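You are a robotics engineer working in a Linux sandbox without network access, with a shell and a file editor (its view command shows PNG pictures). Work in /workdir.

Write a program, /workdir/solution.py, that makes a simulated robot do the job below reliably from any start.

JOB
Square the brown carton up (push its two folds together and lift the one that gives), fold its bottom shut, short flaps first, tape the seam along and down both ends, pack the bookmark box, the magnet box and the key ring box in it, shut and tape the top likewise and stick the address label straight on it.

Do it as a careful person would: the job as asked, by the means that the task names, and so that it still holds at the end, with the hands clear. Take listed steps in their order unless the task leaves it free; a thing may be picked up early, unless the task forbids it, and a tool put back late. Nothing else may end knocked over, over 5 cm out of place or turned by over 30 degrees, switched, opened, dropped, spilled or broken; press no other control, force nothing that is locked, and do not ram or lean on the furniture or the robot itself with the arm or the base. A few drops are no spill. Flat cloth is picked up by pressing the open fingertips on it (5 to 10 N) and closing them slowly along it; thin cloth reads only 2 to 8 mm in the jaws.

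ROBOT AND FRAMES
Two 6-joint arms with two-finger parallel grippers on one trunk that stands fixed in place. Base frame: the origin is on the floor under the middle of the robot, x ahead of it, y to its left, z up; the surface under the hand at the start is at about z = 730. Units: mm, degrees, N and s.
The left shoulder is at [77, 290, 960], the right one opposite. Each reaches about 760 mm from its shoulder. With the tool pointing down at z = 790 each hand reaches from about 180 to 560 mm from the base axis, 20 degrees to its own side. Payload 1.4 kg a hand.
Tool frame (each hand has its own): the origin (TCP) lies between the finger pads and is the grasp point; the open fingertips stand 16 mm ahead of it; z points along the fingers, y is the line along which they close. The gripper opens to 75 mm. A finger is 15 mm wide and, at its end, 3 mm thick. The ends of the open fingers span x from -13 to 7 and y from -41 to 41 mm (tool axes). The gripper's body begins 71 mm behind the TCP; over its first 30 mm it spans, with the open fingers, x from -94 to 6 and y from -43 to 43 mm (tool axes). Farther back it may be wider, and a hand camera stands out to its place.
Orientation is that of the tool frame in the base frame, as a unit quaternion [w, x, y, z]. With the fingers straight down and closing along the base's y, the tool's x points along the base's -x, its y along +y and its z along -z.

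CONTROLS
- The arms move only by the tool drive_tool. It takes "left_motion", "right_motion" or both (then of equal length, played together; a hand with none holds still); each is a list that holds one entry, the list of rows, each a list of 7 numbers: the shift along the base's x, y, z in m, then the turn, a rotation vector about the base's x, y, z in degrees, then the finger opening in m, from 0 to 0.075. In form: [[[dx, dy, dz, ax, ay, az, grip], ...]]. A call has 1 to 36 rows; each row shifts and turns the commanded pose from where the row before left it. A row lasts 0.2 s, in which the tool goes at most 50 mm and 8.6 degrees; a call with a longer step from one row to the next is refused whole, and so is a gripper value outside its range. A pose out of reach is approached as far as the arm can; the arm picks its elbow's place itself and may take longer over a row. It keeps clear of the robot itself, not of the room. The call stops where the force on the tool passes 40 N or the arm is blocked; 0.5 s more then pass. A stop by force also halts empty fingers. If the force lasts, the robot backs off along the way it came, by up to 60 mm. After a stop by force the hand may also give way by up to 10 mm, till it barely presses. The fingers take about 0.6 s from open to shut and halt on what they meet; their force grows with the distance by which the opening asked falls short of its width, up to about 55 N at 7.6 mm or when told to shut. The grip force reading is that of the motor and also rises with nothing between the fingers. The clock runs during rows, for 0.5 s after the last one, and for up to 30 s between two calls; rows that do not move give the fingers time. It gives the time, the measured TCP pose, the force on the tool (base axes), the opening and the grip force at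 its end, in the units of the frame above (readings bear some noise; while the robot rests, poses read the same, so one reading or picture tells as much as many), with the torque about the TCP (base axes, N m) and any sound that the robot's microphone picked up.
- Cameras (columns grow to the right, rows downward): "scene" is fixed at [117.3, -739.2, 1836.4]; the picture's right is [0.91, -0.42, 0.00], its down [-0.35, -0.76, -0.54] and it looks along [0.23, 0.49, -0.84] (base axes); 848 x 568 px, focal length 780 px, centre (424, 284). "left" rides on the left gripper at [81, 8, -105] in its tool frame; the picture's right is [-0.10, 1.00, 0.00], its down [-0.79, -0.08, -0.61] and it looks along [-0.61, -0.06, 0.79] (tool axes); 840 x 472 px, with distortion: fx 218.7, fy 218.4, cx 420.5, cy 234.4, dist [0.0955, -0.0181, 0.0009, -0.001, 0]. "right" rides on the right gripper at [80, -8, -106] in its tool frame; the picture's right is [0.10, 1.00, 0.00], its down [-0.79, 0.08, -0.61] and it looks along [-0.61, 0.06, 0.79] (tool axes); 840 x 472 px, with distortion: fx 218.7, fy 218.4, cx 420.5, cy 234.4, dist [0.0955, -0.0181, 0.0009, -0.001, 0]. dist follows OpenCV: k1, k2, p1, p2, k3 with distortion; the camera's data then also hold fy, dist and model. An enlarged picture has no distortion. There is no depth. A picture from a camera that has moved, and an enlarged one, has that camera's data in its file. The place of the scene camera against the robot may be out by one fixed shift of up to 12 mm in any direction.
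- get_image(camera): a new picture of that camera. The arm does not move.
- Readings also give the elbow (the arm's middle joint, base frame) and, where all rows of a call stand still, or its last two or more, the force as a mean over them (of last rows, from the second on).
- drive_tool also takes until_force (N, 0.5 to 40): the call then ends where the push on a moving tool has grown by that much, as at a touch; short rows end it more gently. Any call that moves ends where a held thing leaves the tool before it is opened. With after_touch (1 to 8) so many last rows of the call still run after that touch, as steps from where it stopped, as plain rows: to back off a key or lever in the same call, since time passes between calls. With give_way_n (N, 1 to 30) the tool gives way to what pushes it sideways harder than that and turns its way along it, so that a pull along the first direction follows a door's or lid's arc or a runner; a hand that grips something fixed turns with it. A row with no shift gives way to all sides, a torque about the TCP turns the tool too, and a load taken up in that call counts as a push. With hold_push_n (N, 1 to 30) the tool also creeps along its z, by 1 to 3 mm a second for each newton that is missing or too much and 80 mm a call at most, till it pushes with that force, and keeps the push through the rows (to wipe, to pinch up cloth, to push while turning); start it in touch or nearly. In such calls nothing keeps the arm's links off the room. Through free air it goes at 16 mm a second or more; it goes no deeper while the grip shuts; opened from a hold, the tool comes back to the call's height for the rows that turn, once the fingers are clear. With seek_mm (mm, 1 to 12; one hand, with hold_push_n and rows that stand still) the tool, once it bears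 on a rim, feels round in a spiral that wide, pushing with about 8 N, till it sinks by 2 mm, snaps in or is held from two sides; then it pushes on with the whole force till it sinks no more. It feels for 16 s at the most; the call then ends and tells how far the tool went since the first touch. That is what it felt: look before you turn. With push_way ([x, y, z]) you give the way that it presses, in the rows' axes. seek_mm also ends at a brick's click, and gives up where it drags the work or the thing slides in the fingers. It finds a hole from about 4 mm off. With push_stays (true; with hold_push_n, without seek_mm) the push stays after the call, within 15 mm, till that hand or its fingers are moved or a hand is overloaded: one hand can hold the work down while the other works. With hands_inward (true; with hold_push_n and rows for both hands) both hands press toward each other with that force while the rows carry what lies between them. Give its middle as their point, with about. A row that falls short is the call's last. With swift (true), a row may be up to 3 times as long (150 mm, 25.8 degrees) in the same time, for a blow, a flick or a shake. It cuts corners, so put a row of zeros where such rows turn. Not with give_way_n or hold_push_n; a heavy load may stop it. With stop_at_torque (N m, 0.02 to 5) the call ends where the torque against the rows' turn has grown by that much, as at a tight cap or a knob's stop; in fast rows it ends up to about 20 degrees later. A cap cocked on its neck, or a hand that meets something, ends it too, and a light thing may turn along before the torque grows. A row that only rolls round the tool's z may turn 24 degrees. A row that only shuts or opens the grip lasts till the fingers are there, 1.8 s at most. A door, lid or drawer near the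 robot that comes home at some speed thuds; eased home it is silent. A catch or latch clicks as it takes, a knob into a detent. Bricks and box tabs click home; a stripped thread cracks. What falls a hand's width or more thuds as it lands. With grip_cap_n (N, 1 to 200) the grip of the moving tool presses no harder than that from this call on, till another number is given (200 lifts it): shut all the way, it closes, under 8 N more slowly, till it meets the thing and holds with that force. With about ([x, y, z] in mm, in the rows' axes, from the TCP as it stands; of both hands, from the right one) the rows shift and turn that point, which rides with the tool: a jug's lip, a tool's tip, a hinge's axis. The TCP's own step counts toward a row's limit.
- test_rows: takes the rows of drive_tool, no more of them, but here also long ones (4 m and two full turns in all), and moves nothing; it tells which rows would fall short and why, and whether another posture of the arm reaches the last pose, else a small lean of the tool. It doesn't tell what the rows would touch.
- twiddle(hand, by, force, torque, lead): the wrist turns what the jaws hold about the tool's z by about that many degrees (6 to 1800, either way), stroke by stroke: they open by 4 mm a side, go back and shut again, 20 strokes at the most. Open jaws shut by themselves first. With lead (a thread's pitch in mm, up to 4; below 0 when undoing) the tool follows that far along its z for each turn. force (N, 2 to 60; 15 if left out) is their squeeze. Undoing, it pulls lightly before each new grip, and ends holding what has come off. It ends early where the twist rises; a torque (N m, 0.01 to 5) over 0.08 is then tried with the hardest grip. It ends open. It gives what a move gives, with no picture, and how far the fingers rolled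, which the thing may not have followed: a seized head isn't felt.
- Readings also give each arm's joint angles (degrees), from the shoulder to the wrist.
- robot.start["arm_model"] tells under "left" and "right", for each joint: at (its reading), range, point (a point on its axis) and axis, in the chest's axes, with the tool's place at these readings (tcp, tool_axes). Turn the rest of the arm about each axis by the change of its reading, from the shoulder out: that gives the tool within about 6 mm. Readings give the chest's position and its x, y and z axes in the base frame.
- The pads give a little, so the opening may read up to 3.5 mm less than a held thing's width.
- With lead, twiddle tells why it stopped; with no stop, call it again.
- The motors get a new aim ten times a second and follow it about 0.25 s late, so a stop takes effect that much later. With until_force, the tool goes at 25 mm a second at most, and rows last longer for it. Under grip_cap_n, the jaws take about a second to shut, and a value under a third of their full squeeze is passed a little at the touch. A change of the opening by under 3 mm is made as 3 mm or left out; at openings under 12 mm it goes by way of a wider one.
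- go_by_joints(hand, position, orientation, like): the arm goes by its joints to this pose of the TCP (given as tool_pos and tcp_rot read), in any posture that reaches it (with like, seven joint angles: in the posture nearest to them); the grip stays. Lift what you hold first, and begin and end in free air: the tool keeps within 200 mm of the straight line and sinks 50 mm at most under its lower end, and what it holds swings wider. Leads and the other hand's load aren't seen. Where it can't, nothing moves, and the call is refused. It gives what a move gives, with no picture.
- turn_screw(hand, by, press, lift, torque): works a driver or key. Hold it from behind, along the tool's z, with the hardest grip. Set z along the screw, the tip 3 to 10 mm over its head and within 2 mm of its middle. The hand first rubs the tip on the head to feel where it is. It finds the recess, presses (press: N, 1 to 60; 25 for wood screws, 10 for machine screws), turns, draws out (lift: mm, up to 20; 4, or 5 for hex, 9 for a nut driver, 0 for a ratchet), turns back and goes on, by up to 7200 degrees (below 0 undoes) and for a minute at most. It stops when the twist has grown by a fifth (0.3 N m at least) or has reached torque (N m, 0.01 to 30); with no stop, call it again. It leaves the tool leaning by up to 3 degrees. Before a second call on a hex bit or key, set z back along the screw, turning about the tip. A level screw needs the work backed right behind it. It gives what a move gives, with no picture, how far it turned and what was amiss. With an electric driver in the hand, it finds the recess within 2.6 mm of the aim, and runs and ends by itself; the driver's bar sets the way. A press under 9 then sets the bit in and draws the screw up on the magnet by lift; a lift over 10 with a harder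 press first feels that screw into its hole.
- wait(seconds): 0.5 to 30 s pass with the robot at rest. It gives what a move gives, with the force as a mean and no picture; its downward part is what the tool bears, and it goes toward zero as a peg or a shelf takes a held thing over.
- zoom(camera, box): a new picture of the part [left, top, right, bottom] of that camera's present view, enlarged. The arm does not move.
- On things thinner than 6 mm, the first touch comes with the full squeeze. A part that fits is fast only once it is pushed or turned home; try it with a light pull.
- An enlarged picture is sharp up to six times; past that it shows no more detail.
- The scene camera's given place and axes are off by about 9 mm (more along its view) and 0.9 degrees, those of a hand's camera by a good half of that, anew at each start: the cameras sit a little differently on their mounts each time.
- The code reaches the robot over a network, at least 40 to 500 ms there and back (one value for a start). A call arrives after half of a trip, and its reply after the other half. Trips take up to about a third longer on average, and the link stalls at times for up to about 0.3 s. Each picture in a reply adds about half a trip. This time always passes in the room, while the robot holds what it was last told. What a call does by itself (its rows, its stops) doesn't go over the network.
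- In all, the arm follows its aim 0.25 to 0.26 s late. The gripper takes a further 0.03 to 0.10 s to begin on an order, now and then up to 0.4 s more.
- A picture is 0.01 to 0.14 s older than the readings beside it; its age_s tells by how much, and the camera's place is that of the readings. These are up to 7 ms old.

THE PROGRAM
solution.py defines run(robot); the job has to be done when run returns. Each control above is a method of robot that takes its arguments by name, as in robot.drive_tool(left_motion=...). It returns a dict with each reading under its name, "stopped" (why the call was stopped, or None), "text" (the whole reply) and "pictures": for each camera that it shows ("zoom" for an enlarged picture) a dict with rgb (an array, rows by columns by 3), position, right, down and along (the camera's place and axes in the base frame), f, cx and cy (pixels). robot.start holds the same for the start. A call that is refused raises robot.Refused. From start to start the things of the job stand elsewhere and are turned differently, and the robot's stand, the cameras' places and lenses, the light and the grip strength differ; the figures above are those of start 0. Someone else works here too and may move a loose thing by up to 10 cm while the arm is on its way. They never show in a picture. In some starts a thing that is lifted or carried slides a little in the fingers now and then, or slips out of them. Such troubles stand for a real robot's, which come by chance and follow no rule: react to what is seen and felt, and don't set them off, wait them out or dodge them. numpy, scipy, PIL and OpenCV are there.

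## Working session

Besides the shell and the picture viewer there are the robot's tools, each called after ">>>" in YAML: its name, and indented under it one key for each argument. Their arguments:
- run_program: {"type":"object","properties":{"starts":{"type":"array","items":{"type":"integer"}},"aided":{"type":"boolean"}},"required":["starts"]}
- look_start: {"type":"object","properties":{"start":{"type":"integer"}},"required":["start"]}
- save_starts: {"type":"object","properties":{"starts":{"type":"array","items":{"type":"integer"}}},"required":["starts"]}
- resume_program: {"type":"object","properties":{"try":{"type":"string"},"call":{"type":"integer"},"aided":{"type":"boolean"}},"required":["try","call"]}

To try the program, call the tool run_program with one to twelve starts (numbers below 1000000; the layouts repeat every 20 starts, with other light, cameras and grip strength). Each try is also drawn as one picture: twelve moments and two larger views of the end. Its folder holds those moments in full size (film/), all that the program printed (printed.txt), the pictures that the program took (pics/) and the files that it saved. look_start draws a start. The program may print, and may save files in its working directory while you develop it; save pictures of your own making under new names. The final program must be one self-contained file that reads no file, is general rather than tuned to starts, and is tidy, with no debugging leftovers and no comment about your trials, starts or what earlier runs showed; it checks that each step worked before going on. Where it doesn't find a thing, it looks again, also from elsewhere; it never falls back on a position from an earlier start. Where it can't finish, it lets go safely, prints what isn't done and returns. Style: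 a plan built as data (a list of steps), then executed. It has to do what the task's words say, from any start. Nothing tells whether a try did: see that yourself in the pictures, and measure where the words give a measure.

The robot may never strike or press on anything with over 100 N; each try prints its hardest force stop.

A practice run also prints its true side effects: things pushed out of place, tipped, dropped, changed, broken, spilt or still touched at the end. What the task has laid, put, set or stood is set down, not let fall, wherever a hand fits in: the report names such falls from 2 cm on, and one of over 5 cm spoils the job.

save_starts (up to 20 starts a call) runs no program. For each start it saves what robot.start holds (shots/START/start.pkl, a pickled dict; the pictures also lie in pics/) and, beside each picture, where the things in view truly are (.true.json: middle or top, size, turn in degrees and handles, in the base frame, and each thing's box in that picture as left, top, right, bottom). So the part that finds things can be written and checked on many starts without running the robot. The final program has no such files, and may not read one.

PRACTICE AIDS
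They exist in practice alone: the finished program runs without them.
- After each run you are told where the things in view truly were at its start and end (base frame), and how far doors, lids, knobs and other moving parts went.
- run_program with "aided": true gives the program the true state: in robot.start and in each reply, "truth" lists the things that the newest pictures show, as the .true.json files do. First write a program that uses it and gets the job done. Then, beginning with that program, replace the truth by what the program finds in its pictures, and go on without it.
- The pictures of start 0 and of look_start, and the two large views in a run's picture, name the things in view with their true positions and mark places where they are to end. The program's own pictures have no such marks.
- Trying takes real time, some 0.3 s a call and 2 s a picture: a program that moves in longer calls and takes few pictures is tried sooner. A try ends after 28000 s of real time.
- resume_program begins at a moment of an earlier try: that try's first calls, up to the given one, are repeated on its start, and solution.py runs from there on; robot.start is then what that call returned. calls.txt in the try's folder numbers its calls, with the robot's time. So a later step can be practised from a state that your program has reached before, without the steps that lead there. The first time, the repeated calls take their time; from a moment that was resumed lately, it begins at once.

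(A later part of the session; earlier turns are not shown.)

>>> run_program:
  starts: [1,4,5,18,19,29]
  aided: true

```text
start 1: the program ran to its end; ended at 289 s after 140 calls; force stops 0; side effects: none; picture: runs/092_start1/film.png
truly, at the start (base frame, mm): brown carton middle [322.0, -190.0, 732.0], turned -129.0 degrees; bookmark box middle [321.0, 203.0, 742.0], turned 0.0 degrees; brown carton inside top [287.0, -162.0, 813.0], turned -129.0 degrees; magnet box middle [349.0, 119.0, 746.0], turned -173.0 degrees; key ring box middle [222.0, 60.0, 744.0], turned 163.0 degrees; address label middle [515.0, 87.0, 805.0], turned -108.0 degrees; brown carton left wall middle [341.0, -167.0, 738.0], turned to 2.0 degrees (shut 90.0, open 0.0); brown carton left top flap middle [409.0, -221.0, 738.0], turned to 0.0 degrees (shut 90.0, open 0.0); brown carton front top flap middle [393.0, -247.0, 732.0], turned to 0.0 degrees (shut 90.0, open 0.0); brown carton back wall middle [222.0, -315.0, 741.0], turned to 178.0 degrees (shut 90.0, open 0.0); brown carton left bottom flap middle [272.0, -112.0, 738.0], turned to 0.0 degrees (shut 90.0, open 0.0); brown carton front bottom flap middle [251.0, -133.0, 732.0], turned to 0.0 degrees (shut 90.0, open 0.0); brown carton back top flap middle [293.0, -372.0, 741.0], turned to 0.0 degrees (shut 90.0, open 0.0); brown carton right wall middle [203.0, -339.0, 735.0], turned to 2.0 degrees (shut 90.0, open 0.0); brown carton back bottom flap middle [151.0, -258.0, 741.0], turned to 0.0 degrees (shut 90.0, open 0.0); brown carton right top flap middle [271.0, -393.0, 735.0], turned to -0.0 degrees (shut 90.0, open 0.0)
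truly, at the end (base frame, mm): brown carton middle [322.0, -190.0, 732.0], turned -129.0 degrees; bookmark box middle [321.0, 203.0, 742.0], turned 0.0 degrees; magnet box middle [474.0, 221.0, 746.0], turned 179.0 degrees; key ring box middle [235.0, 317.0, 774.0], turned 180.0 degrees; address label middle [515.0, 87.0, 805.0], turned -108.0 degrees; chipboard gift tag middle [190.0, 590.0, 761.0], turned -7.0 degrees; brown carton right top flap middle [271.0, -393.0, 735.0], turned to -0.0 degrees (shut 90.0, open 0.0); teal tape gun middle [331.0, -615.0, 759.0], turned 35.0 degrees; brown carton back top flap middle [293.0, -372.0, 741.0], turned to 0.0 degrees (shut 90.0, open 0.0); brown carton right wall middle [203.0, -339.0, 735.0], turned to 2.0 degrees (shut 90.0, open 0.0); brown carton back wall middle [222.0, -315.0, 741.0], turned to 178.0 degrees (shut 90.0, open 0.0); brown carton back bottom flap middle [151.0, -258.0, 741.0], turned to 0.0 degrees (shut 90.0, open 0.0); brown carton front top flap middle [393.0, -247.0, 732.0], turned to 0.0 degrees (shut 90.0, open 0.0)
truly, parts that move: brown carton left wall turns from 90 (shut) to 0 (open) degrees: 2 at the start, 2 to 2 on the way, 2 at the end; brown carton left top flap turns from 90 (shut) to 0 (open) degrees: 0 at the start, 0 to 0 on the way, 0 at the end; brown carton front top flap turns from 90 (shut) to 0 (open) degrees: 0 at the start, 0 to 0 on the way, 0 at the end; brown carton back wall turns from 90 (shut) to 0 (open) degrees: 178 at the start, 178 to 178 on the way, 178 at the end; brown carton left bottom flap turns from 90 (shut) to 0 (open) degrees: 0 at the start, 0 to 0 on the way, 0 at the end; brown carton front bottom flap turns from 90 (shut) to 0 (open) degrees: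 0 at the start, 0 to 0 on the way, 0 at the end; brown carton back top flap turns from 90 (shut) to 0 (open) degrees: 0 at the start, 0 to 0 on the way, 0 at the end; brown carton right wall turns from 90 (shut) to 0 (open) degrees: 2 at the start, 2 to 2 on the way, 2 at the end

start 4: the program ran to its end; ended at 452 s after 200 calls; force stops 0; side effects: none; picture: runs/092_start4/film.png
truly, at the start (base frame, mm): brown carton middle [379.0, -208.0, 732.0], turned -102.0 degrees; bookmark box middle [258.0, 106.0, 742.0], turned -116.0 degrees; brown carton inside top [336.0, -199.0, 813.0], turned -102.0 degrees; magnet box middle [443.0, 44.0, 746.0], turned 67.0 degrees; key ring box middle [224.0, -41.0, 744.0], turned 67.0 degrees; address label middle [553.0, 64.0, 805.0], turned -77.0 degrees; brown carton left bottom flap middle [300.0, -161.0, 738.0], turned to 0.0 degrees (shut 90.0, open 0.0); brown carton left wall middle [386.0, -179.0, 738.0], turned to 2.0 degrees (shut 90.0, open 0.0); brown carton front bottom flap middle [290.0, -189.0, 732.0], turned to 0.0 degrees (shut 90.0, open 0.0); chipboard gift tag middle [240.0, 540.0, 761.0], turned -7.0 degrees; kitchen scale tare button middle [265.0, 624.0, 779.0], slid to -0.0 (shut 0.0, open 2.0); brown carton back bottom flap middle [256.0, -345.0, 741.0], turned to 0.0 degrees (shut 90.0, open 0.0); brown carton back wall middle [345.0, -365.0, 741.0], turned to 178.0 degrees (shut 90.0, open 0.0); brown carton left top flap middle [471.0, -197.0, 738.0], turned to 0.0 degrees (shut 90.0, open 0.0); brown carton front top flap middle [468.0, -228.0, 732.0], turned to 0.0 degrees (shut 90.0, open 0.0); brown carton right bottom flap middle [254.0, -376.0, 735.0],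 turned to -0.0 degrees (shut 90.0, open 0.0)
truly, at the end (base frame, mm): brown carton middle [394.0, -11.0, 772.0], turned -87.0 degrees; bookmark box middle [286.0, 170.0, 742.0], turned 180.0 degrees; brown carton inside top [330.0, -18.0, 839.0], turned -87.0 degrees; magnet box middle [451.0, 168.0, 746.0], turned -1.0 degrees; key ring box middle [223.0, 265.0, 774.0], turned 0.0 degrees; address label middle [553.0, 64.0, 805.0], turned -77.0 degrees; chipboard gift tag middle [240.0, 540.0, 761.0], turned -7.0 degrees; teal tape gun middle [328.0, -656.0, 759.0], turned 34.0 degrees; brown carton right bottom flap middle [320.0, -204.0, 743.0], turned to 1.4 degrees (shut 90.0, open 0.0); brown carton back bottom flap middle [313.0, -175.0, 750.0], turned to -1.1 degrees (shut 90.0, open 0.0)
truly, parts that move: brown carton left bottom flap turns from 90 (shut) to 0 (open) degrees: 0 at the start, -0.6 to 0.4 on the way, -0.6 at the end; brown carton left wall turns from 90 (shut) to 0 (open) degrees: 2 at the start, 2 to 2 on the way, 2 at the end; brown carton front bottom flap turns from 90 (shut) to 0 (open) degrees: 0 at the start, 0 to 1 on the way, 1 at the end; kitchen scale tare button slides from 0 (shut) to 2 (open) mm: -0 at the start, -0 to -0 on the way, -0 at the end; brown carton back bottom flap turns from 90 (shut) to 0 (open) degrees: 0 at the start, -1.1 to 0 on the way, -1.1 at the end; brown carton back wall turns from 90 (shut) to 0 (open) degrees: 178 at the start, 178 to 178 on the way, 178 at the end; brown carton left top flap turns from 90 (shut) to 0 (open) degrees: 0 at the start, -1.3 to 0 on the way, -1.3 at the end; brown carton front top flap turns from 90 (shut) to 0 (open) degrees: 0 at the start, 0 to 1.8 on the way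, 1.8 at the end

start 5: the program ran to its end; ended at 1345 s after 819 calls; force stops 0; side effects: none; picture: runs/092_start5/film.png
truly, at the start (base frame, mm): brown carton middle [334.0, -268.0, 732.0], turned -97.0 degrees; bookmark box middle [234.0, -16.0, 742.0], turned 101.0 degrees; brown carton inside top [290.0, -263.0, 813.0], turned -97.0 degrees; magnet box middle [324.0, -22.0, 746.0], turned 102.0 degrees; key ring box middle [281.0, 121.0, 744.0], turned 172.0 degrees; address label middle [431.0, 93.0, 805.0], turned -87.0 degrees; brown carton left wall middle [338.0, -239.0, 738.0], turned to 2.0 degrees (shut 90.0, open 0.0); brown carton front bottom flap middle [243.0, -257.0, 732.0], turned to 0.0 degrees (shut 90.0, open 0.0); brown carton left bottom flap middle [251.0, -227.0, 738.0], turned to 0.0 degrees (shut 90.0, open 0.0); brown carton back wall middle [313.0, -427.0, 741.0], turned to 178.0 degrees (shut 90.0, open 0.0); brown carton left top flap middle [425.0, -250.0, 738.0], turned to 0.0 degrees (shut 90.0, open 0.0); brown carton back bottom flap middle [223.0, -415.0, 741.0], turned to 0.0 degrees (shut 90.0, open 0.0); brown carton front top flap middle [425.0, -280.0, 732.0], turned to 0.0 degrees (shut 90.0, open 0.0); brown carton right wall middle [309.0, -457.0, 735.0], turned to 2.0 degrees (shut 90.0, open 0.0); brown carton back top flap middle [404.0, -439.0, 741.0], turned to 0.0 degrees (shut 90.0, open 0.0); brown carton right bottom flap middle [223.0, -446.0, 735.0], turned to -0.0 degrees (shut 90.0, open 0.0)
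truly, at the end (base frame, mm): brown carton middle [409.0, -148.0, 732.0], turned -98.0 degrees; bookmark box middle [271.0, 264.0, 772.0], turned 180.0 degrees; brown carton inside top [365.0, -142.0, 814.0], turned -98.0 degrees; magnet box middle [242.0, 350.0, 776.0], turned 180.0 degrees; key ring box middle [281.0, 121.0, 744.0], turned 172.0 degrees; address label middle [431.0, 93.0, 805.0], turned -87.0 degrees; chipboard gift tag middle [240.0, 540.0, 761.0], turned -7.0 degrees; kitchen scale tare button middle [265.0, 624.0, 779.0], slid to -0.0 (shut 0.0, open 2.0); kitchen scale middle [210.0, 710.0, 769.0], turned 0.0 degrees; teal tape gun middle [345.0, -658.0, 759.0], turned 35.0 degrees; brown carton right bottom flap middle [296.0, -324.0, 735.0], turned to 0.5 degrees (shut 90.0, open 0.0); brown carton back bottom flap middle [296.0, -294.0, 741.0], turned to -0.1 degrees (shut 90.0, open 0.0); brown carton right wall middle [383.0, -336.0, 735.0], turned to 2.0 degrees (shut 90.0, open 0.0); ink pad middle [-50.0, 670.0, 768.0], turned 90.0 degrees; brown carton back wall middle [387.0, -306.0, 741.0], turned to 178.0 degrees (shut 90.0, open 0.0); brown carton right top flap middle [469.0, -348.0, 735.0], turned to -0.0 degrees (shut 90.0, open 0.0)
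truly, parts that move: brown carton left wall turns from 90 (shut) to 0 (open) degrees: 2 at the start, 2 to 2.1 on the way, 2 at the end; brown carton front bottom flap turns from 90 (shut) to 0 (open) degrees: 0 at the start, -0.4 to 0.8 on the way, 0.8 at the end; brown carton left bottom flap turns from 90 (shut) to 0 (open) degrees: 0 at the start, -0.6 to 0.7 on the way, -0.6 at the end; brown carton back wall turns from 90 (shut) to 0 (open) degrees: 178 at the start, 177.9 to 178 on the way, 178 at the end; brown carton left top flap turns from 90 (shut) to 0 (open) degrees: 0 at the start, -1.2 to 0.2 on the way, 0.2 at the end; brown carton back bottom flap turns from 90 (shut) to 0 (open) degrees: 0 at the start, -1.1 to 0.4 on the way, -0.1 at the end; brown carton front top flap turns from 90 (shut) to 0 (open) degrees: 0 at the start, 0 to 1.2 on the way, -0 at the end; brown carton right wall turns from 90 (shut) to 0 (open) degrees: 2 at the start, 2 to 2.1 on the way, 2 at the end

start 18: the program ran to its end; ended at 1367 s after 806 calls; force stops 0; side effects: none; picture: runs/092_start18/film.png
truly, at the start (base frame, mm): brown carton middle [329.0, -267.0, 732.0], turned -84.0 degrees; bookmark box middle [264.0, 142.0, 742.0], turned -30.0 degrees; brown carton inside top [285.0, -271.0, 813.0], turned -84.0 degrees; magnet box middle [403.0, -23.0, 746.0], turned 31.0 degrees; key ring box middle [253.0, -82.0, 744.0], turned 53.0 degrees; address label middle [554.0, -7.0, 805.0], turned -65.0 degrees; brown carton back wall middle [345.0, -426.0, 741.0], turned to 178.0 degrees (shut 90.0, open 0.0); brown carton back bottom flap middle [254.0, -435.0, 741.0], turned to 0.0 degrees (shut 90.0, open 0.0); brown carton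 back top flap middle [436.0, -417.0, 741.0], turned to 0.0 degrees (shut 90.0, open 0.0); brown carton left wall middle [326.0, -237.0, 738.0], turned to 2.0 degrees (shut 90.0, open 0.0); brown carton front bottom flap middle [238.0, -276.0, 732.0], turned to 0.0 degrees (shut 90.0, open 0.0); brown carton front top flap middle [420.0, -257.0, 732.0], turned to 0.0 degrees (shut 90.0, open 0.0); brown carton left bottom flap middle [239.0, -245.0, 738.0], turned to 0.0 degrees (shut 90.0, open 0.0); brown carton left top flap middle [413.0, -228.0, 738.0], turned to 0.0 degrees (shut 90.0, open 0.0); teal tape gun middle [368.0, -621.0, 759.0], turned 2.0 degrees; leaflet middle [651.0, -356.0, 863.0], turned -93.0 degrees
truly, at the end (base frame, mm): brown carton middle [388.0, -70.0, 771.0], turned -83.0 degrees; bookmark box middle [267.0, 170.0, 742.0], turned 1.0 degrees; brown carton inside top [323.0, -81.0, 837.0], turned -83.0 degrees; magnet box middle [432.0, 170.0, 746.0], turned 0.0 degrees; key ring box middle [224.0, 265.0, 774.0], turned 0.0 degrees; teal tape gun middle [367.0, -617.0, 759.0], turned 35.0 degrees; brown carton right bottom flap middle [327.0, -268.0, 743.0], turned to 1.4 degrees (shut 90.0, open 0.0); brown carton back bottom flap middle [318.0, -239.0, 749.0], turned to -1.1 degrees (shut 90.0, open 0.0); brown carton right wall middle [411.0, -259.0, 766.0], turned to 2.0 degrees (shut 90.0, open 0.0); brown carton back wall middle [405.0, -229.0, 773.0], turned to 178.0 degrees (shut 90.0, open 0.0)
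truly, parts that move: brown carton back wall turns from 90 (shut) to 0 (open) degrees: 178 at the start, 177.4 to 178 on the way, 178 at the end; brown carton back bottom flap turns from 90 (shut) to 0 (open) degrees: 0 at the start, -1.1 to 0.9 on the way, -1.1 at the end; brown carton back top flap turns from 90 (shut) to 0 (open) degrees: 0 at the start, -1.8 to 0.1 on the way, 0 at the end; brown carton left wall turns from 90 (shut) to 0 (open) degrees: 2 at the start, 2 to 2.6 on the way, 2 at the end; brown carton front bottom flap turns from 90 (shut) to 0 (open) degrees: 0 at the start, -0.5 to 1.2 on the way, 1.2 at the end; brown carton front top flap turns from 90 (shut) to 0 (open) degrees: 0 at the start, 0 to 2.1 on the way, 2.1 at the end; brown carton left bottom flap turns from 90 (shut) to 0 (open) degrees: 0 at the start, -0.7 to 0.6 on the way, -0.7 at the end; brown carton left top flap turns from 90 (shut) to 0 (open) degrees: 0 at the start, -1.6 to 0.1 on the way, -1.6 at the end

start 19: the program ran to its end; ended at 416 s after 190 calls; force stops 0; side effects: none; picture: runs/092_start19/film.png
truly, at the start (base frame, mm): bookmark box middle [525.0, 237.0, 742.0], turned -41.0 degrees; brown carton inside top [489.0, -94.0, 813.0], turned -119.0 degrees; magnet box middle [525.0, 88.0, 746.0], turned -44.0 degrees; key ring box middle [384.0, 143.0, 744.0], turned 32.0 degrees; address label middle [690.0, 153.0, 805.0], turned -67.0 degrees; brown carton back bottom flap middle [370.0, -211.0, 741.0], turned to 0.0 degrees (shut 90.0, open 0.0); brown carton right bottom flap middle [358.0, -239.0, 735.0], turned to -0.0 degrees (shut 90.0, open 0.0); brown carton front bottom flap middle [448.0, -71.0, 732.0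], turned to 0.0 degrees (shut 90.0, open 0.0); brown carton back wall middle [449.0, -256.0, 741.0], turned to 178.0 degrees (shut 90.0, open 0.0); brown carton left bottom flap middle [466.0, -47.0, 738.0], turned to 0.0 degrees (shut 90.0, open 0.0); brown carton right wall middle [434.0, -282.0, 735.0], turned to 2.0 degrees (shut 90.0, open 0.0); brown carton left wall middle [542.0, -90.0, 738.0], turned to 2.0 degrees (shut 90.0, open 0.0); brown carton back top flap middle [529.0, -300.0, 741.0], turned to 0.0 degrees (shut 90.0, open 0.0); brown carton right top flap middle [511.0, -325.0, 735.0], turned to -0.0 degrees (shut 90.0, open 0.0); brown carton front top flap middle [607.0, -161.0, 732.0], turned to 0.0 degrees (shut 90.0, open 0.0); brown carton left top flap middle [619.0, -133.0, 738.0], turned to 0.0 degrees (shut 90.0, open 0.0)
truly, at the end (base frame, mm): brown carton middle [312.0, -92.0, 861.0], turned -81.0 degrees; bookmark box middle [525.0, 237.0, 742.0], turned -41.0 degrees; magnet box middle [347.0, 256.0, 746.0], turned 0.0 degrees; key ring box middle [384.0, 143.0, 744.0], turned 32.0 degrees; address label middle [690.0, 153.0, 805.0], turned -67.0 degrees; brown carton left bottom flap middle [376.0, 30.0, 949.0], turned to 0.9 degrees (shut 90.0, open 0.0); brown carton right bottom flap middle [410.0, -191.0, 949.0], turned to -0.3 degrees (shut 90.0, open 0.0); brown carton front bottom flap middle [312.0, -92.0, 953.0], turned to 0.0 degrees (shut 90.0, open 0.0); brown carton left wall middle [376.0, 30.0, 861.0], turned to 89.2 degrees (shut 90.0, open 0.0); brown carton right wall middle [410.0, -191.0, 861.0], turned to 89.2 degrees (shut 90.0, open 0.0); brown carton back bottom flap middle [474.0, -69.0, 953.0], turned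 to 0.9 degrees (shut 90.0, open 0.0); brown carton back wall middle [474.0, -69.0, 861.0], turned to 90.8 degrees (shut 90.0, open 0.0); brown carton left top flap middle [376.0, 30.0, 774.0], turned to 0.0 degrees (shut 90.0, open 0.0); brown carton right top flap middle [410.0, -191.0, 774.0], turned to 0.1 degrees (shut 90.0, open 0.0); brown carton front top flap middle [313.0, -92.0, 770.0], turned to 1.3 degrees (shut 90.0, open 0.0); brown carton back top flap middle [473.0, -69.0, 770.0], turned to 1.4 degrees (shut 90.0, open 0.0)
truly, parts that move: brown carton back bottom flap turns from 90 (shut) to 0 (open) degrees: 0 at the start, -7.6 to 3 on the way, 0.9 at the end; brown carton right bottom flap turns from 90 (shut) to 0 (open) degrees: -0 at the start, -0.9 to 0.3 on the way, -0.3 at the end; brown carton front bottom flap turns from 90 (shut) to 0 (open) degrees: 0 at the start, -0.7 to 0 on the way, 0 at the end; brown carton back wall turns from 90 (shut) to 0 (open) degrees: 178 at the start, 47.8 to 178 on the way, 90.8 at the end; brown carton left bottom flap turns from 90 (shut) to 0 (open) degrees: 0 at the start, 0 to 0.9 on the way, 0.9 at the end; brown carton right wall turns from 90 (shut) to 0 (open) degrees: 2 at the start, 2 to 132.2 on the way, 89.2 at the end; brown carton left wall turns from 90 (shut) to 0 (open) degrees: 2 at the start, 2 to 132.2 on the way, 89.2 at the end; brown carton back top flap turns from 90 (shut) to 0 (open) degrees: 0 at the start, 0 to 1.5 on the way, 1.4 at the end

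start 29: the program ran to its end; ended at 650 s after 283 calls; force stops 0; side effects: none; picture: runs/092_start29/film.png
truly, at the start (base frame, mm): brown carton middle [399.0, -212.0, 732.0], turned -83.0 degrees; bookmark box middle [338.0, 107.0, 742.0], turned -168.0 degrees; brown carton inside top [355.0, -217.0, 813.0], turned -83.0 degrees; magnet box middle [382.0, -41.0, 746.0], turned 1.0 degrees; key ring box middle [235.0, -62.0, 744.0], turned 22.0 degrees; address label middle [558.0, 3.0, 805.0], turned -88.0 degrees; brown carton left bottom flap middle [309.0, -192.0, 738.0], turned to 0.0 degrees (shut 90.0, open 0.0); brown carton front bottom flap middle [309.0, -223.0, 732.0], turned to 0.0 degrees (shut 90.0, open 0.0); brown carton left wall middle [396.0, -182.0, 738.0], turned to 2.0 degrees (shut 90.0, open 0.0); brown carton back bottom flap middle [328.0, -381.0, 741.0], turned to 0.0 degrees (shut 90.0, open 0.0); brown carton back wall middle [419.0, -370.0, 741.0], turned to 178.0 degrees (shut 90.0, open 0.0); brown carton right bottom flap middle [335.0, -411.0, 735.0], turned to -0.0 degrees (shut 90.0, open 0.0); brown carton left top flap middle [483.0, -171.0, 738.0], turned to 0.0 degrees (shut 90.0, open 0.0); brown carton front top flap middle [490.0, -201.0, 732.0], turned to 0.0 degrees (shut 90.0, open 0.0); brown carton right wall middle [422.0, -400.0, 735.0], turned to 2.0 degrees (shut 90.0, open 0.0); brown carton back top flap middle [509.0, -359.0, 741.0], turned to 0.0 degrees (shut 90.0, open 0.0)
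truly, at the end (base frame, mm): brown carton middle [386.0, -55.0, 765.0], turned -76.0 degrees; brown carton inside top [328.0, -75.0, 835.0], turned -76.0 degrees; address label middle [558.0, 3.0, 805.0], turned -88.0 degrees; teal tape gun middle [332.0, -619.0, 759.0], turned 35.0 degrees; brown carton right bottom flap middle [349.0, -259.0, 740.0], turned to 1.2 degrees (shut 90.0, open 0.0); brown carton back bottom flap middle [336.0, -232.0, 750.0], turned to -0.8 degrees (shut 90.0, open 0.0)
truly, parts that move: brown carton left bottom flap turns from 90 (shut) to 0 (open) degrees: 0 at the start, -0.8 to 0.5 on the way, -0.7 at the end; brown carton front bottom flap turns from 90 (shut) to 0 (open) degrees: 0 at the start, -0.2 to 1.3 on the way, 1.2 at the end; brown carton left wall turns from 90 (shut) to 0 (open) degrees: 2 at the start, 2 to 3.8 on the way, 3.8 at the end; brown carton back bottom flap turns from 90 (shut) to 0 (open) degrees: 0 at the start, -0.8 to 1.9 on the way, -0.8 at the end; brown carton back wall turns from 90 (shut) to 0 (open) degrees: 178 at the start, 176.2 to 178 on the way, 176.2 at the end; brown carton right bottom flap turns from 90 (shut) to 0 (open) degrees: -0 at the start, -1.4 to 1.2 on the way, 1.2 at the end; brown carton left top flap turns from 90 (shut) to 0 (open) degrees: 0 at the start, -3.5 to 0.1 on the way, -3.5 at the end; brown carton front top flap turns from 90 (shut) to 0 (open) degrees: 0 at the start, -0.7 to 0.4 on the way, -0.7 at the end
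```

```bash
cd /workdir/dev && ./S 092 | cut -c1-200; python3 pr.py 092
```

```text
092_start1: last step 3 FAILED cpu 50 rej 0
    Trying to square the carton up: there is no room to stand the carton.
    Trying to square the carton up: there is no room to stand the carton.
    Trying to square the carton up: there is no room to stand the carton.
    Trying to square the carton up: there is no room to stand the carton.
092_start18: last step 3 FAILED cpu 264 rej 15
    Trying to set the boxes aside: stopped in row 7 (left hand): the held thing left the tool.
    Trying to square the carton up: the carton's creases have not loosened.
    Trying to square the carton up: the carton's creases have not loosened.
    Trying to square the carton up: the carton can't be found.
    Trying to square the carton up: the carton can't be found.
092_start19: last step 5 done cpu 48 rej 0
092_start29: last step 3 FAILED cpu 136 rej 21
    Trying to square the carton up: the carton can't be found.
    Trying to square the carton up: the carton can't be found.
    Trying to square the carton up: the carton can't be found.
    Trying to square the carton up: the carton can't be found.
092_start4: last step 3 FAILED cpu 129 rej 21
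    Trying to square the carton up: the carton can't be found.
    Trying to square the carton up: the carton can't be found.
    Trying to square the carton up: the carton can't be found.
    Trying to square the carton up: the carton can't be found.
092_start5: last step 3 FAILED cpu 273 rej 6
    Trying to square the carton up: the left hand can't reach [ 253. -176.  752.].
    Backing off: left hand out of reach, approached as far as the arm can: row 3 (row 3: the arm would meet the robot's body.
    Trying to square the carton up: left hand out of reach, approached as far as the arm can: row 2 (row 2: the arm would meet the robot's body.
    Trying to square the carton up: the carton's creases have not loosened.
    Trying to square the carton up: the carton's creases have not loosened.
092_start18 233,-148,730 -> 255,-146,732 push 5 w 2 2/0 2/0
092_start18 236,-149,730 -> 258,-147,733 push 6 w 2 2/0
092_start18 242,-146,730 -> 264,-143,732 push 2 w 2 2/1 2/0
092_start18 239,-140,730 -> 262,-138,733 push 6 w 2 2/0 2/1 2/1
092_start18 239,-145,730 -> 262,-142,732 push 3 w 2 2/1
092_start18 242,-142,731 -> 266,-141,733 push 6 w 2 2/1
092_start18 237,-141,730 -> 261,-139,734 push 6 w 2 2/1
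092_start18 242,-142,730 -> 265,-138,732 push 6 w 2 3/3 2/0
092_start18 237,-153,730 -> 260,-148,733 push 5 w 2 2/1
092_start18 238,-141,731 -> 261,-137,733 push 6 w 2 2/1
092_start18 234,-144,730 -> 257,-141,732 push 5 w 2 2/1 2/0
092_start18 236,-145,730 -> 258,-141,732 push 5 w 2 2/36
092_start19 395,-56,732 -> 416,-67,734 push 4 w 2 32/48 13/16 9/11
092_start29 238,-148,731 -> 261,-143,733 push 7 w 2 2/1
092_start29 237,-135,731 -> 257,-131,732 push 4 w 2 2/0
092_start29 246,-133,731 -> 268,-125,733 push 5 w 2 2/64 4/31 4/30
092_start4 234,-64,730 -> 257,-63,733 push 4 w 2 2/37Traceback (most recent call last):
  File "/workdir/dev/pr.py", line 15, in <module>
    for o in out: print(f.split('/')[3],o['L'],'->',o['in'],'push',o['push'],'w',o['w'],*o['seq'])
                                                    ~^^^^^^
KeyError: 'in'
```

```bash
cd /workdir/dev && sed -i "s/for o in out: print/for o in [o for o in out if 'in' in o]: print/" pr.py; for s in 18 4 29 5 19; do echo; ./T 092_start$s 3 | grep "prise" | sed -n '3,9p' | cut -c1-130; done
```

```text
#184 prise/m L[255,-146,732] F[-2,2,2] g0 c[391,-200,736] w2 b:0,0,0,0 t:0,?,0,0
#185 prise/f R[325,-380,751] F[1,0,0] g26 c[392,-200,736] w2 b:0,0,0,0 t:0,?,0,0 >>  3: the force on the tool changed by as much a
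#186 prise/m L[255,-145,729] F[-2,-2,22] g0 d[-4,-1,-15] R[325,-380,753] F[1,0,2] g26 
#187 prise/m R[323,-364,752] F[-1,-1,0] g26 
#188 prise/m R[321,-356,753] F[2,-3,2] g26 
#189 prise/m R[321,-348,753] F[1,-2,2] g26 
#190 prise/m R[319,-342,752] F[0,-2,0] g26 

#149 prise/m L[257,-63,733] F[-2,1,4] g0 c[388,-125,736] w2 b:0,0,0,0
#150 prise/f R[308,-304,740] F[0,0,1] g26  >>  5: the force on the tool changed by as much as was asked
#151 prise/m L[255,-64,731] F[-1,-2,20] g0 d[-4,-2,-12] R[309,-305,742] F[0,0,0] g26 
#152 prise/m R[307,-297,740] F[1,-13,12] g26 d[1,10,2] 
#153 prise/m R[303,-261,830] F[-1,0,0] g26 c[398,-90,773] w2 b:-1,1,1,-1
#154 prise/m R[304,-289,770] F[0,0,1] g26 
#155 prise/m R[310,-335,800] F[0,1,0] g26 

#172 prise/m L[261,-143,733] F[-2,0,4] g0 c[402,-185,736] w2 b:0,0,0,0
#173 prise/f R[353,-374,740] F[3,-2,2] g26  >>  5: the force on the tool changed by as much as was asked
#174 prise/m L[259,-142,730] F[-2,0,18] g0 d[-6,-3,-15] R[354,-374,740] F[-1,2,0] g26 
#175 prise/m R[349,-366,739] F[2,-8,6] g26 d[1,9,1] 
#176 prise/m R[341,-330,832] F[2,0,0] g26 c[405,-181,737] w2 b:0,0,0,1
#177 prise/m R[346,-357,770] F[-1,1,0] g26 
#178 prise/m R[361,-403,800] F[0,1,0] g26 

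#209 prise/m L[239,-165,746] F[-1,2,0] g0 R[274,-415,751] F[-1,1,1] g26 
#212 prise/f L[239,-167,730] F[0,-3,4] g0  >>  7: the force on the tool changed by as much as was asked
#213 prise/m L[261,-169,732] F[-2,2,2] g0 c[379,-250,736] w2 b:0,0,0,0
#214 prise/f R[277,-415,740] F[1,-1,1] g26  >>  5: the force on the tool changed by as much as was asked
#215 prise/m L[259,-169,729] F[-2,0,20] g0 d[-5,0,-15] R[278,-416,741] F[0,0,0] g26 
#216 prise/m R[279,-407,740] F[-1,-7,3] g26 d[2,9,3] 
#217 prise/m R[281,-369,833] F[1,-1,0] g26 c[394,-230,736] w2 b:0,0,1,-1

#115 prise/m L[416,-67,734] F[-2,2,4] g0 c[492,-190,736] w2 b:0,0,0,0
#116 prise/f R[331,-299,742] F[0,0,-1] g26  >>  5: the force on the tool changed by as much as was asked
#117 prise/m L[414,-65,731] F[-6,3,24] g0 d[-23,12,-23] R[331,-300,743] F[-2,0,1] g26 
#118 prise/m R[333,-293,740] F[-6,-16,18] g26 d[6,8,3] 
#119 prise/m R[351,-272,820] F[1,-5,-8] g27 d[0,14,14] c[504,-177,784] w32 b:0,-1,-1,3
#120 prise/m R[335,-287,768] F[-1,1,0] g26 c[501,-188,752] w13 b:0,0,0,0
#121 prise/m R[315,-326,801] F[0,0,0] g26 c[500,-188,747] w9 b:0,0,0,0
```

```bash
cd /workdir && ls runs | head -40 | tr '\n' ' '; ls *.md notes* 2>/dev/null; for i in $(seq 1 12); do echo "t$i: $(head -3 dev/t$i.py | tr '\n' ' ' | cut -c1-160)"; done; wc -l runs/00[1-9]*/printed.txt | head -20
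```

```text
002_start3 003_start10 004_start10 005_start10 006_start10 007_start10 008_start10 009_start10 010_start10 011_start10 012_start7 013_start7 014_start10 015_start7 016_start7 017_start7 018_start7 019_start7 020_start7 021_start7 022_start7 023_start7 024_start7 025_start7 026_start7 027_start7 028_start7 029_start7 030_start7 031_start7 032_start7 033_start7 034_start7 035_start7 036_start7 037_start7 038_start7 039_start7 040_start7 041_start7 t1: def run(robot):     import time     r=robot.start 
t2: def run(robot):     b=Bot(robot); c=robot.start['pictures']['scene']     p=V(400,-270,1000); ray=unit(p-c['position']) 
t3: def run(robot):     b=Bot(robot); b.look('left');b.look('right')     RL=tool(-90,30); RR=Rx(15)@tool(0) 
t4: def run(robot):     b=Bot(robot); b.look('left');b.look('right')     tip=V(3,0,16) 
t5: def run(robot):     b=Bot(robot)     b.go(dict(right=(V(400,-200,800),tool(0),0))) 
t6: def run(robot):     b=Bot(robot); b.look('left');b.look('right')     t=b.truth['brown carton']; Q=Rz(t['yaw']+90); A=V(*t['centre'][:2],730)+Q@[0,110,0] 
t7: def run(robot):     b=Bot(robot)     b.go(dict(right=(V(300,-500,960),tool(-20,10),75)),tag='look'); b.look('right') 
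t8: def cframe(b):     t=b.truth['brown carton']; Q=Rz(t['yaw']+90); return V(*t['centre'][:2],730)+Q@[0,110,0],Q def arc(th): t=np.radians(th); return V(0,160*(1-n
t9: def run(robot):     b=Bot(robot); b.look('left');b.look('right')     square(b) 
t10: def heading(az,tilt): return Rz(az)@V(np.sin(np.radians(tilt)),0,-np.cos(np.radians(tilt))) def sflap(b,h,A,Q,angles):     s=1 if h=='left' else -1 
t11: def run(robot):     b=Bot(robot); b.look();b.look('left');b.look('right'); print(carton(b))     b.go(dict(right=(V(430,-330,990),tool(30,20),40))) 
t12: def run(robot):     b=Bot(robot); b.look('left');b.look('right')     A,Q=cframe(b) 
   32 runs/002_start3/printed.txt
   83 runs/003_start10/printed.txt
    9 runs/004_start10/printed.txt
   19 runs/005_start10/printed.txt
    0 runs/006_start10/printed.txt
    0 runs/007_start10/printed.txt
    0 runs/008_start10/printed.txt
    0 runs/009_start10/printed.txt
  143 total
```

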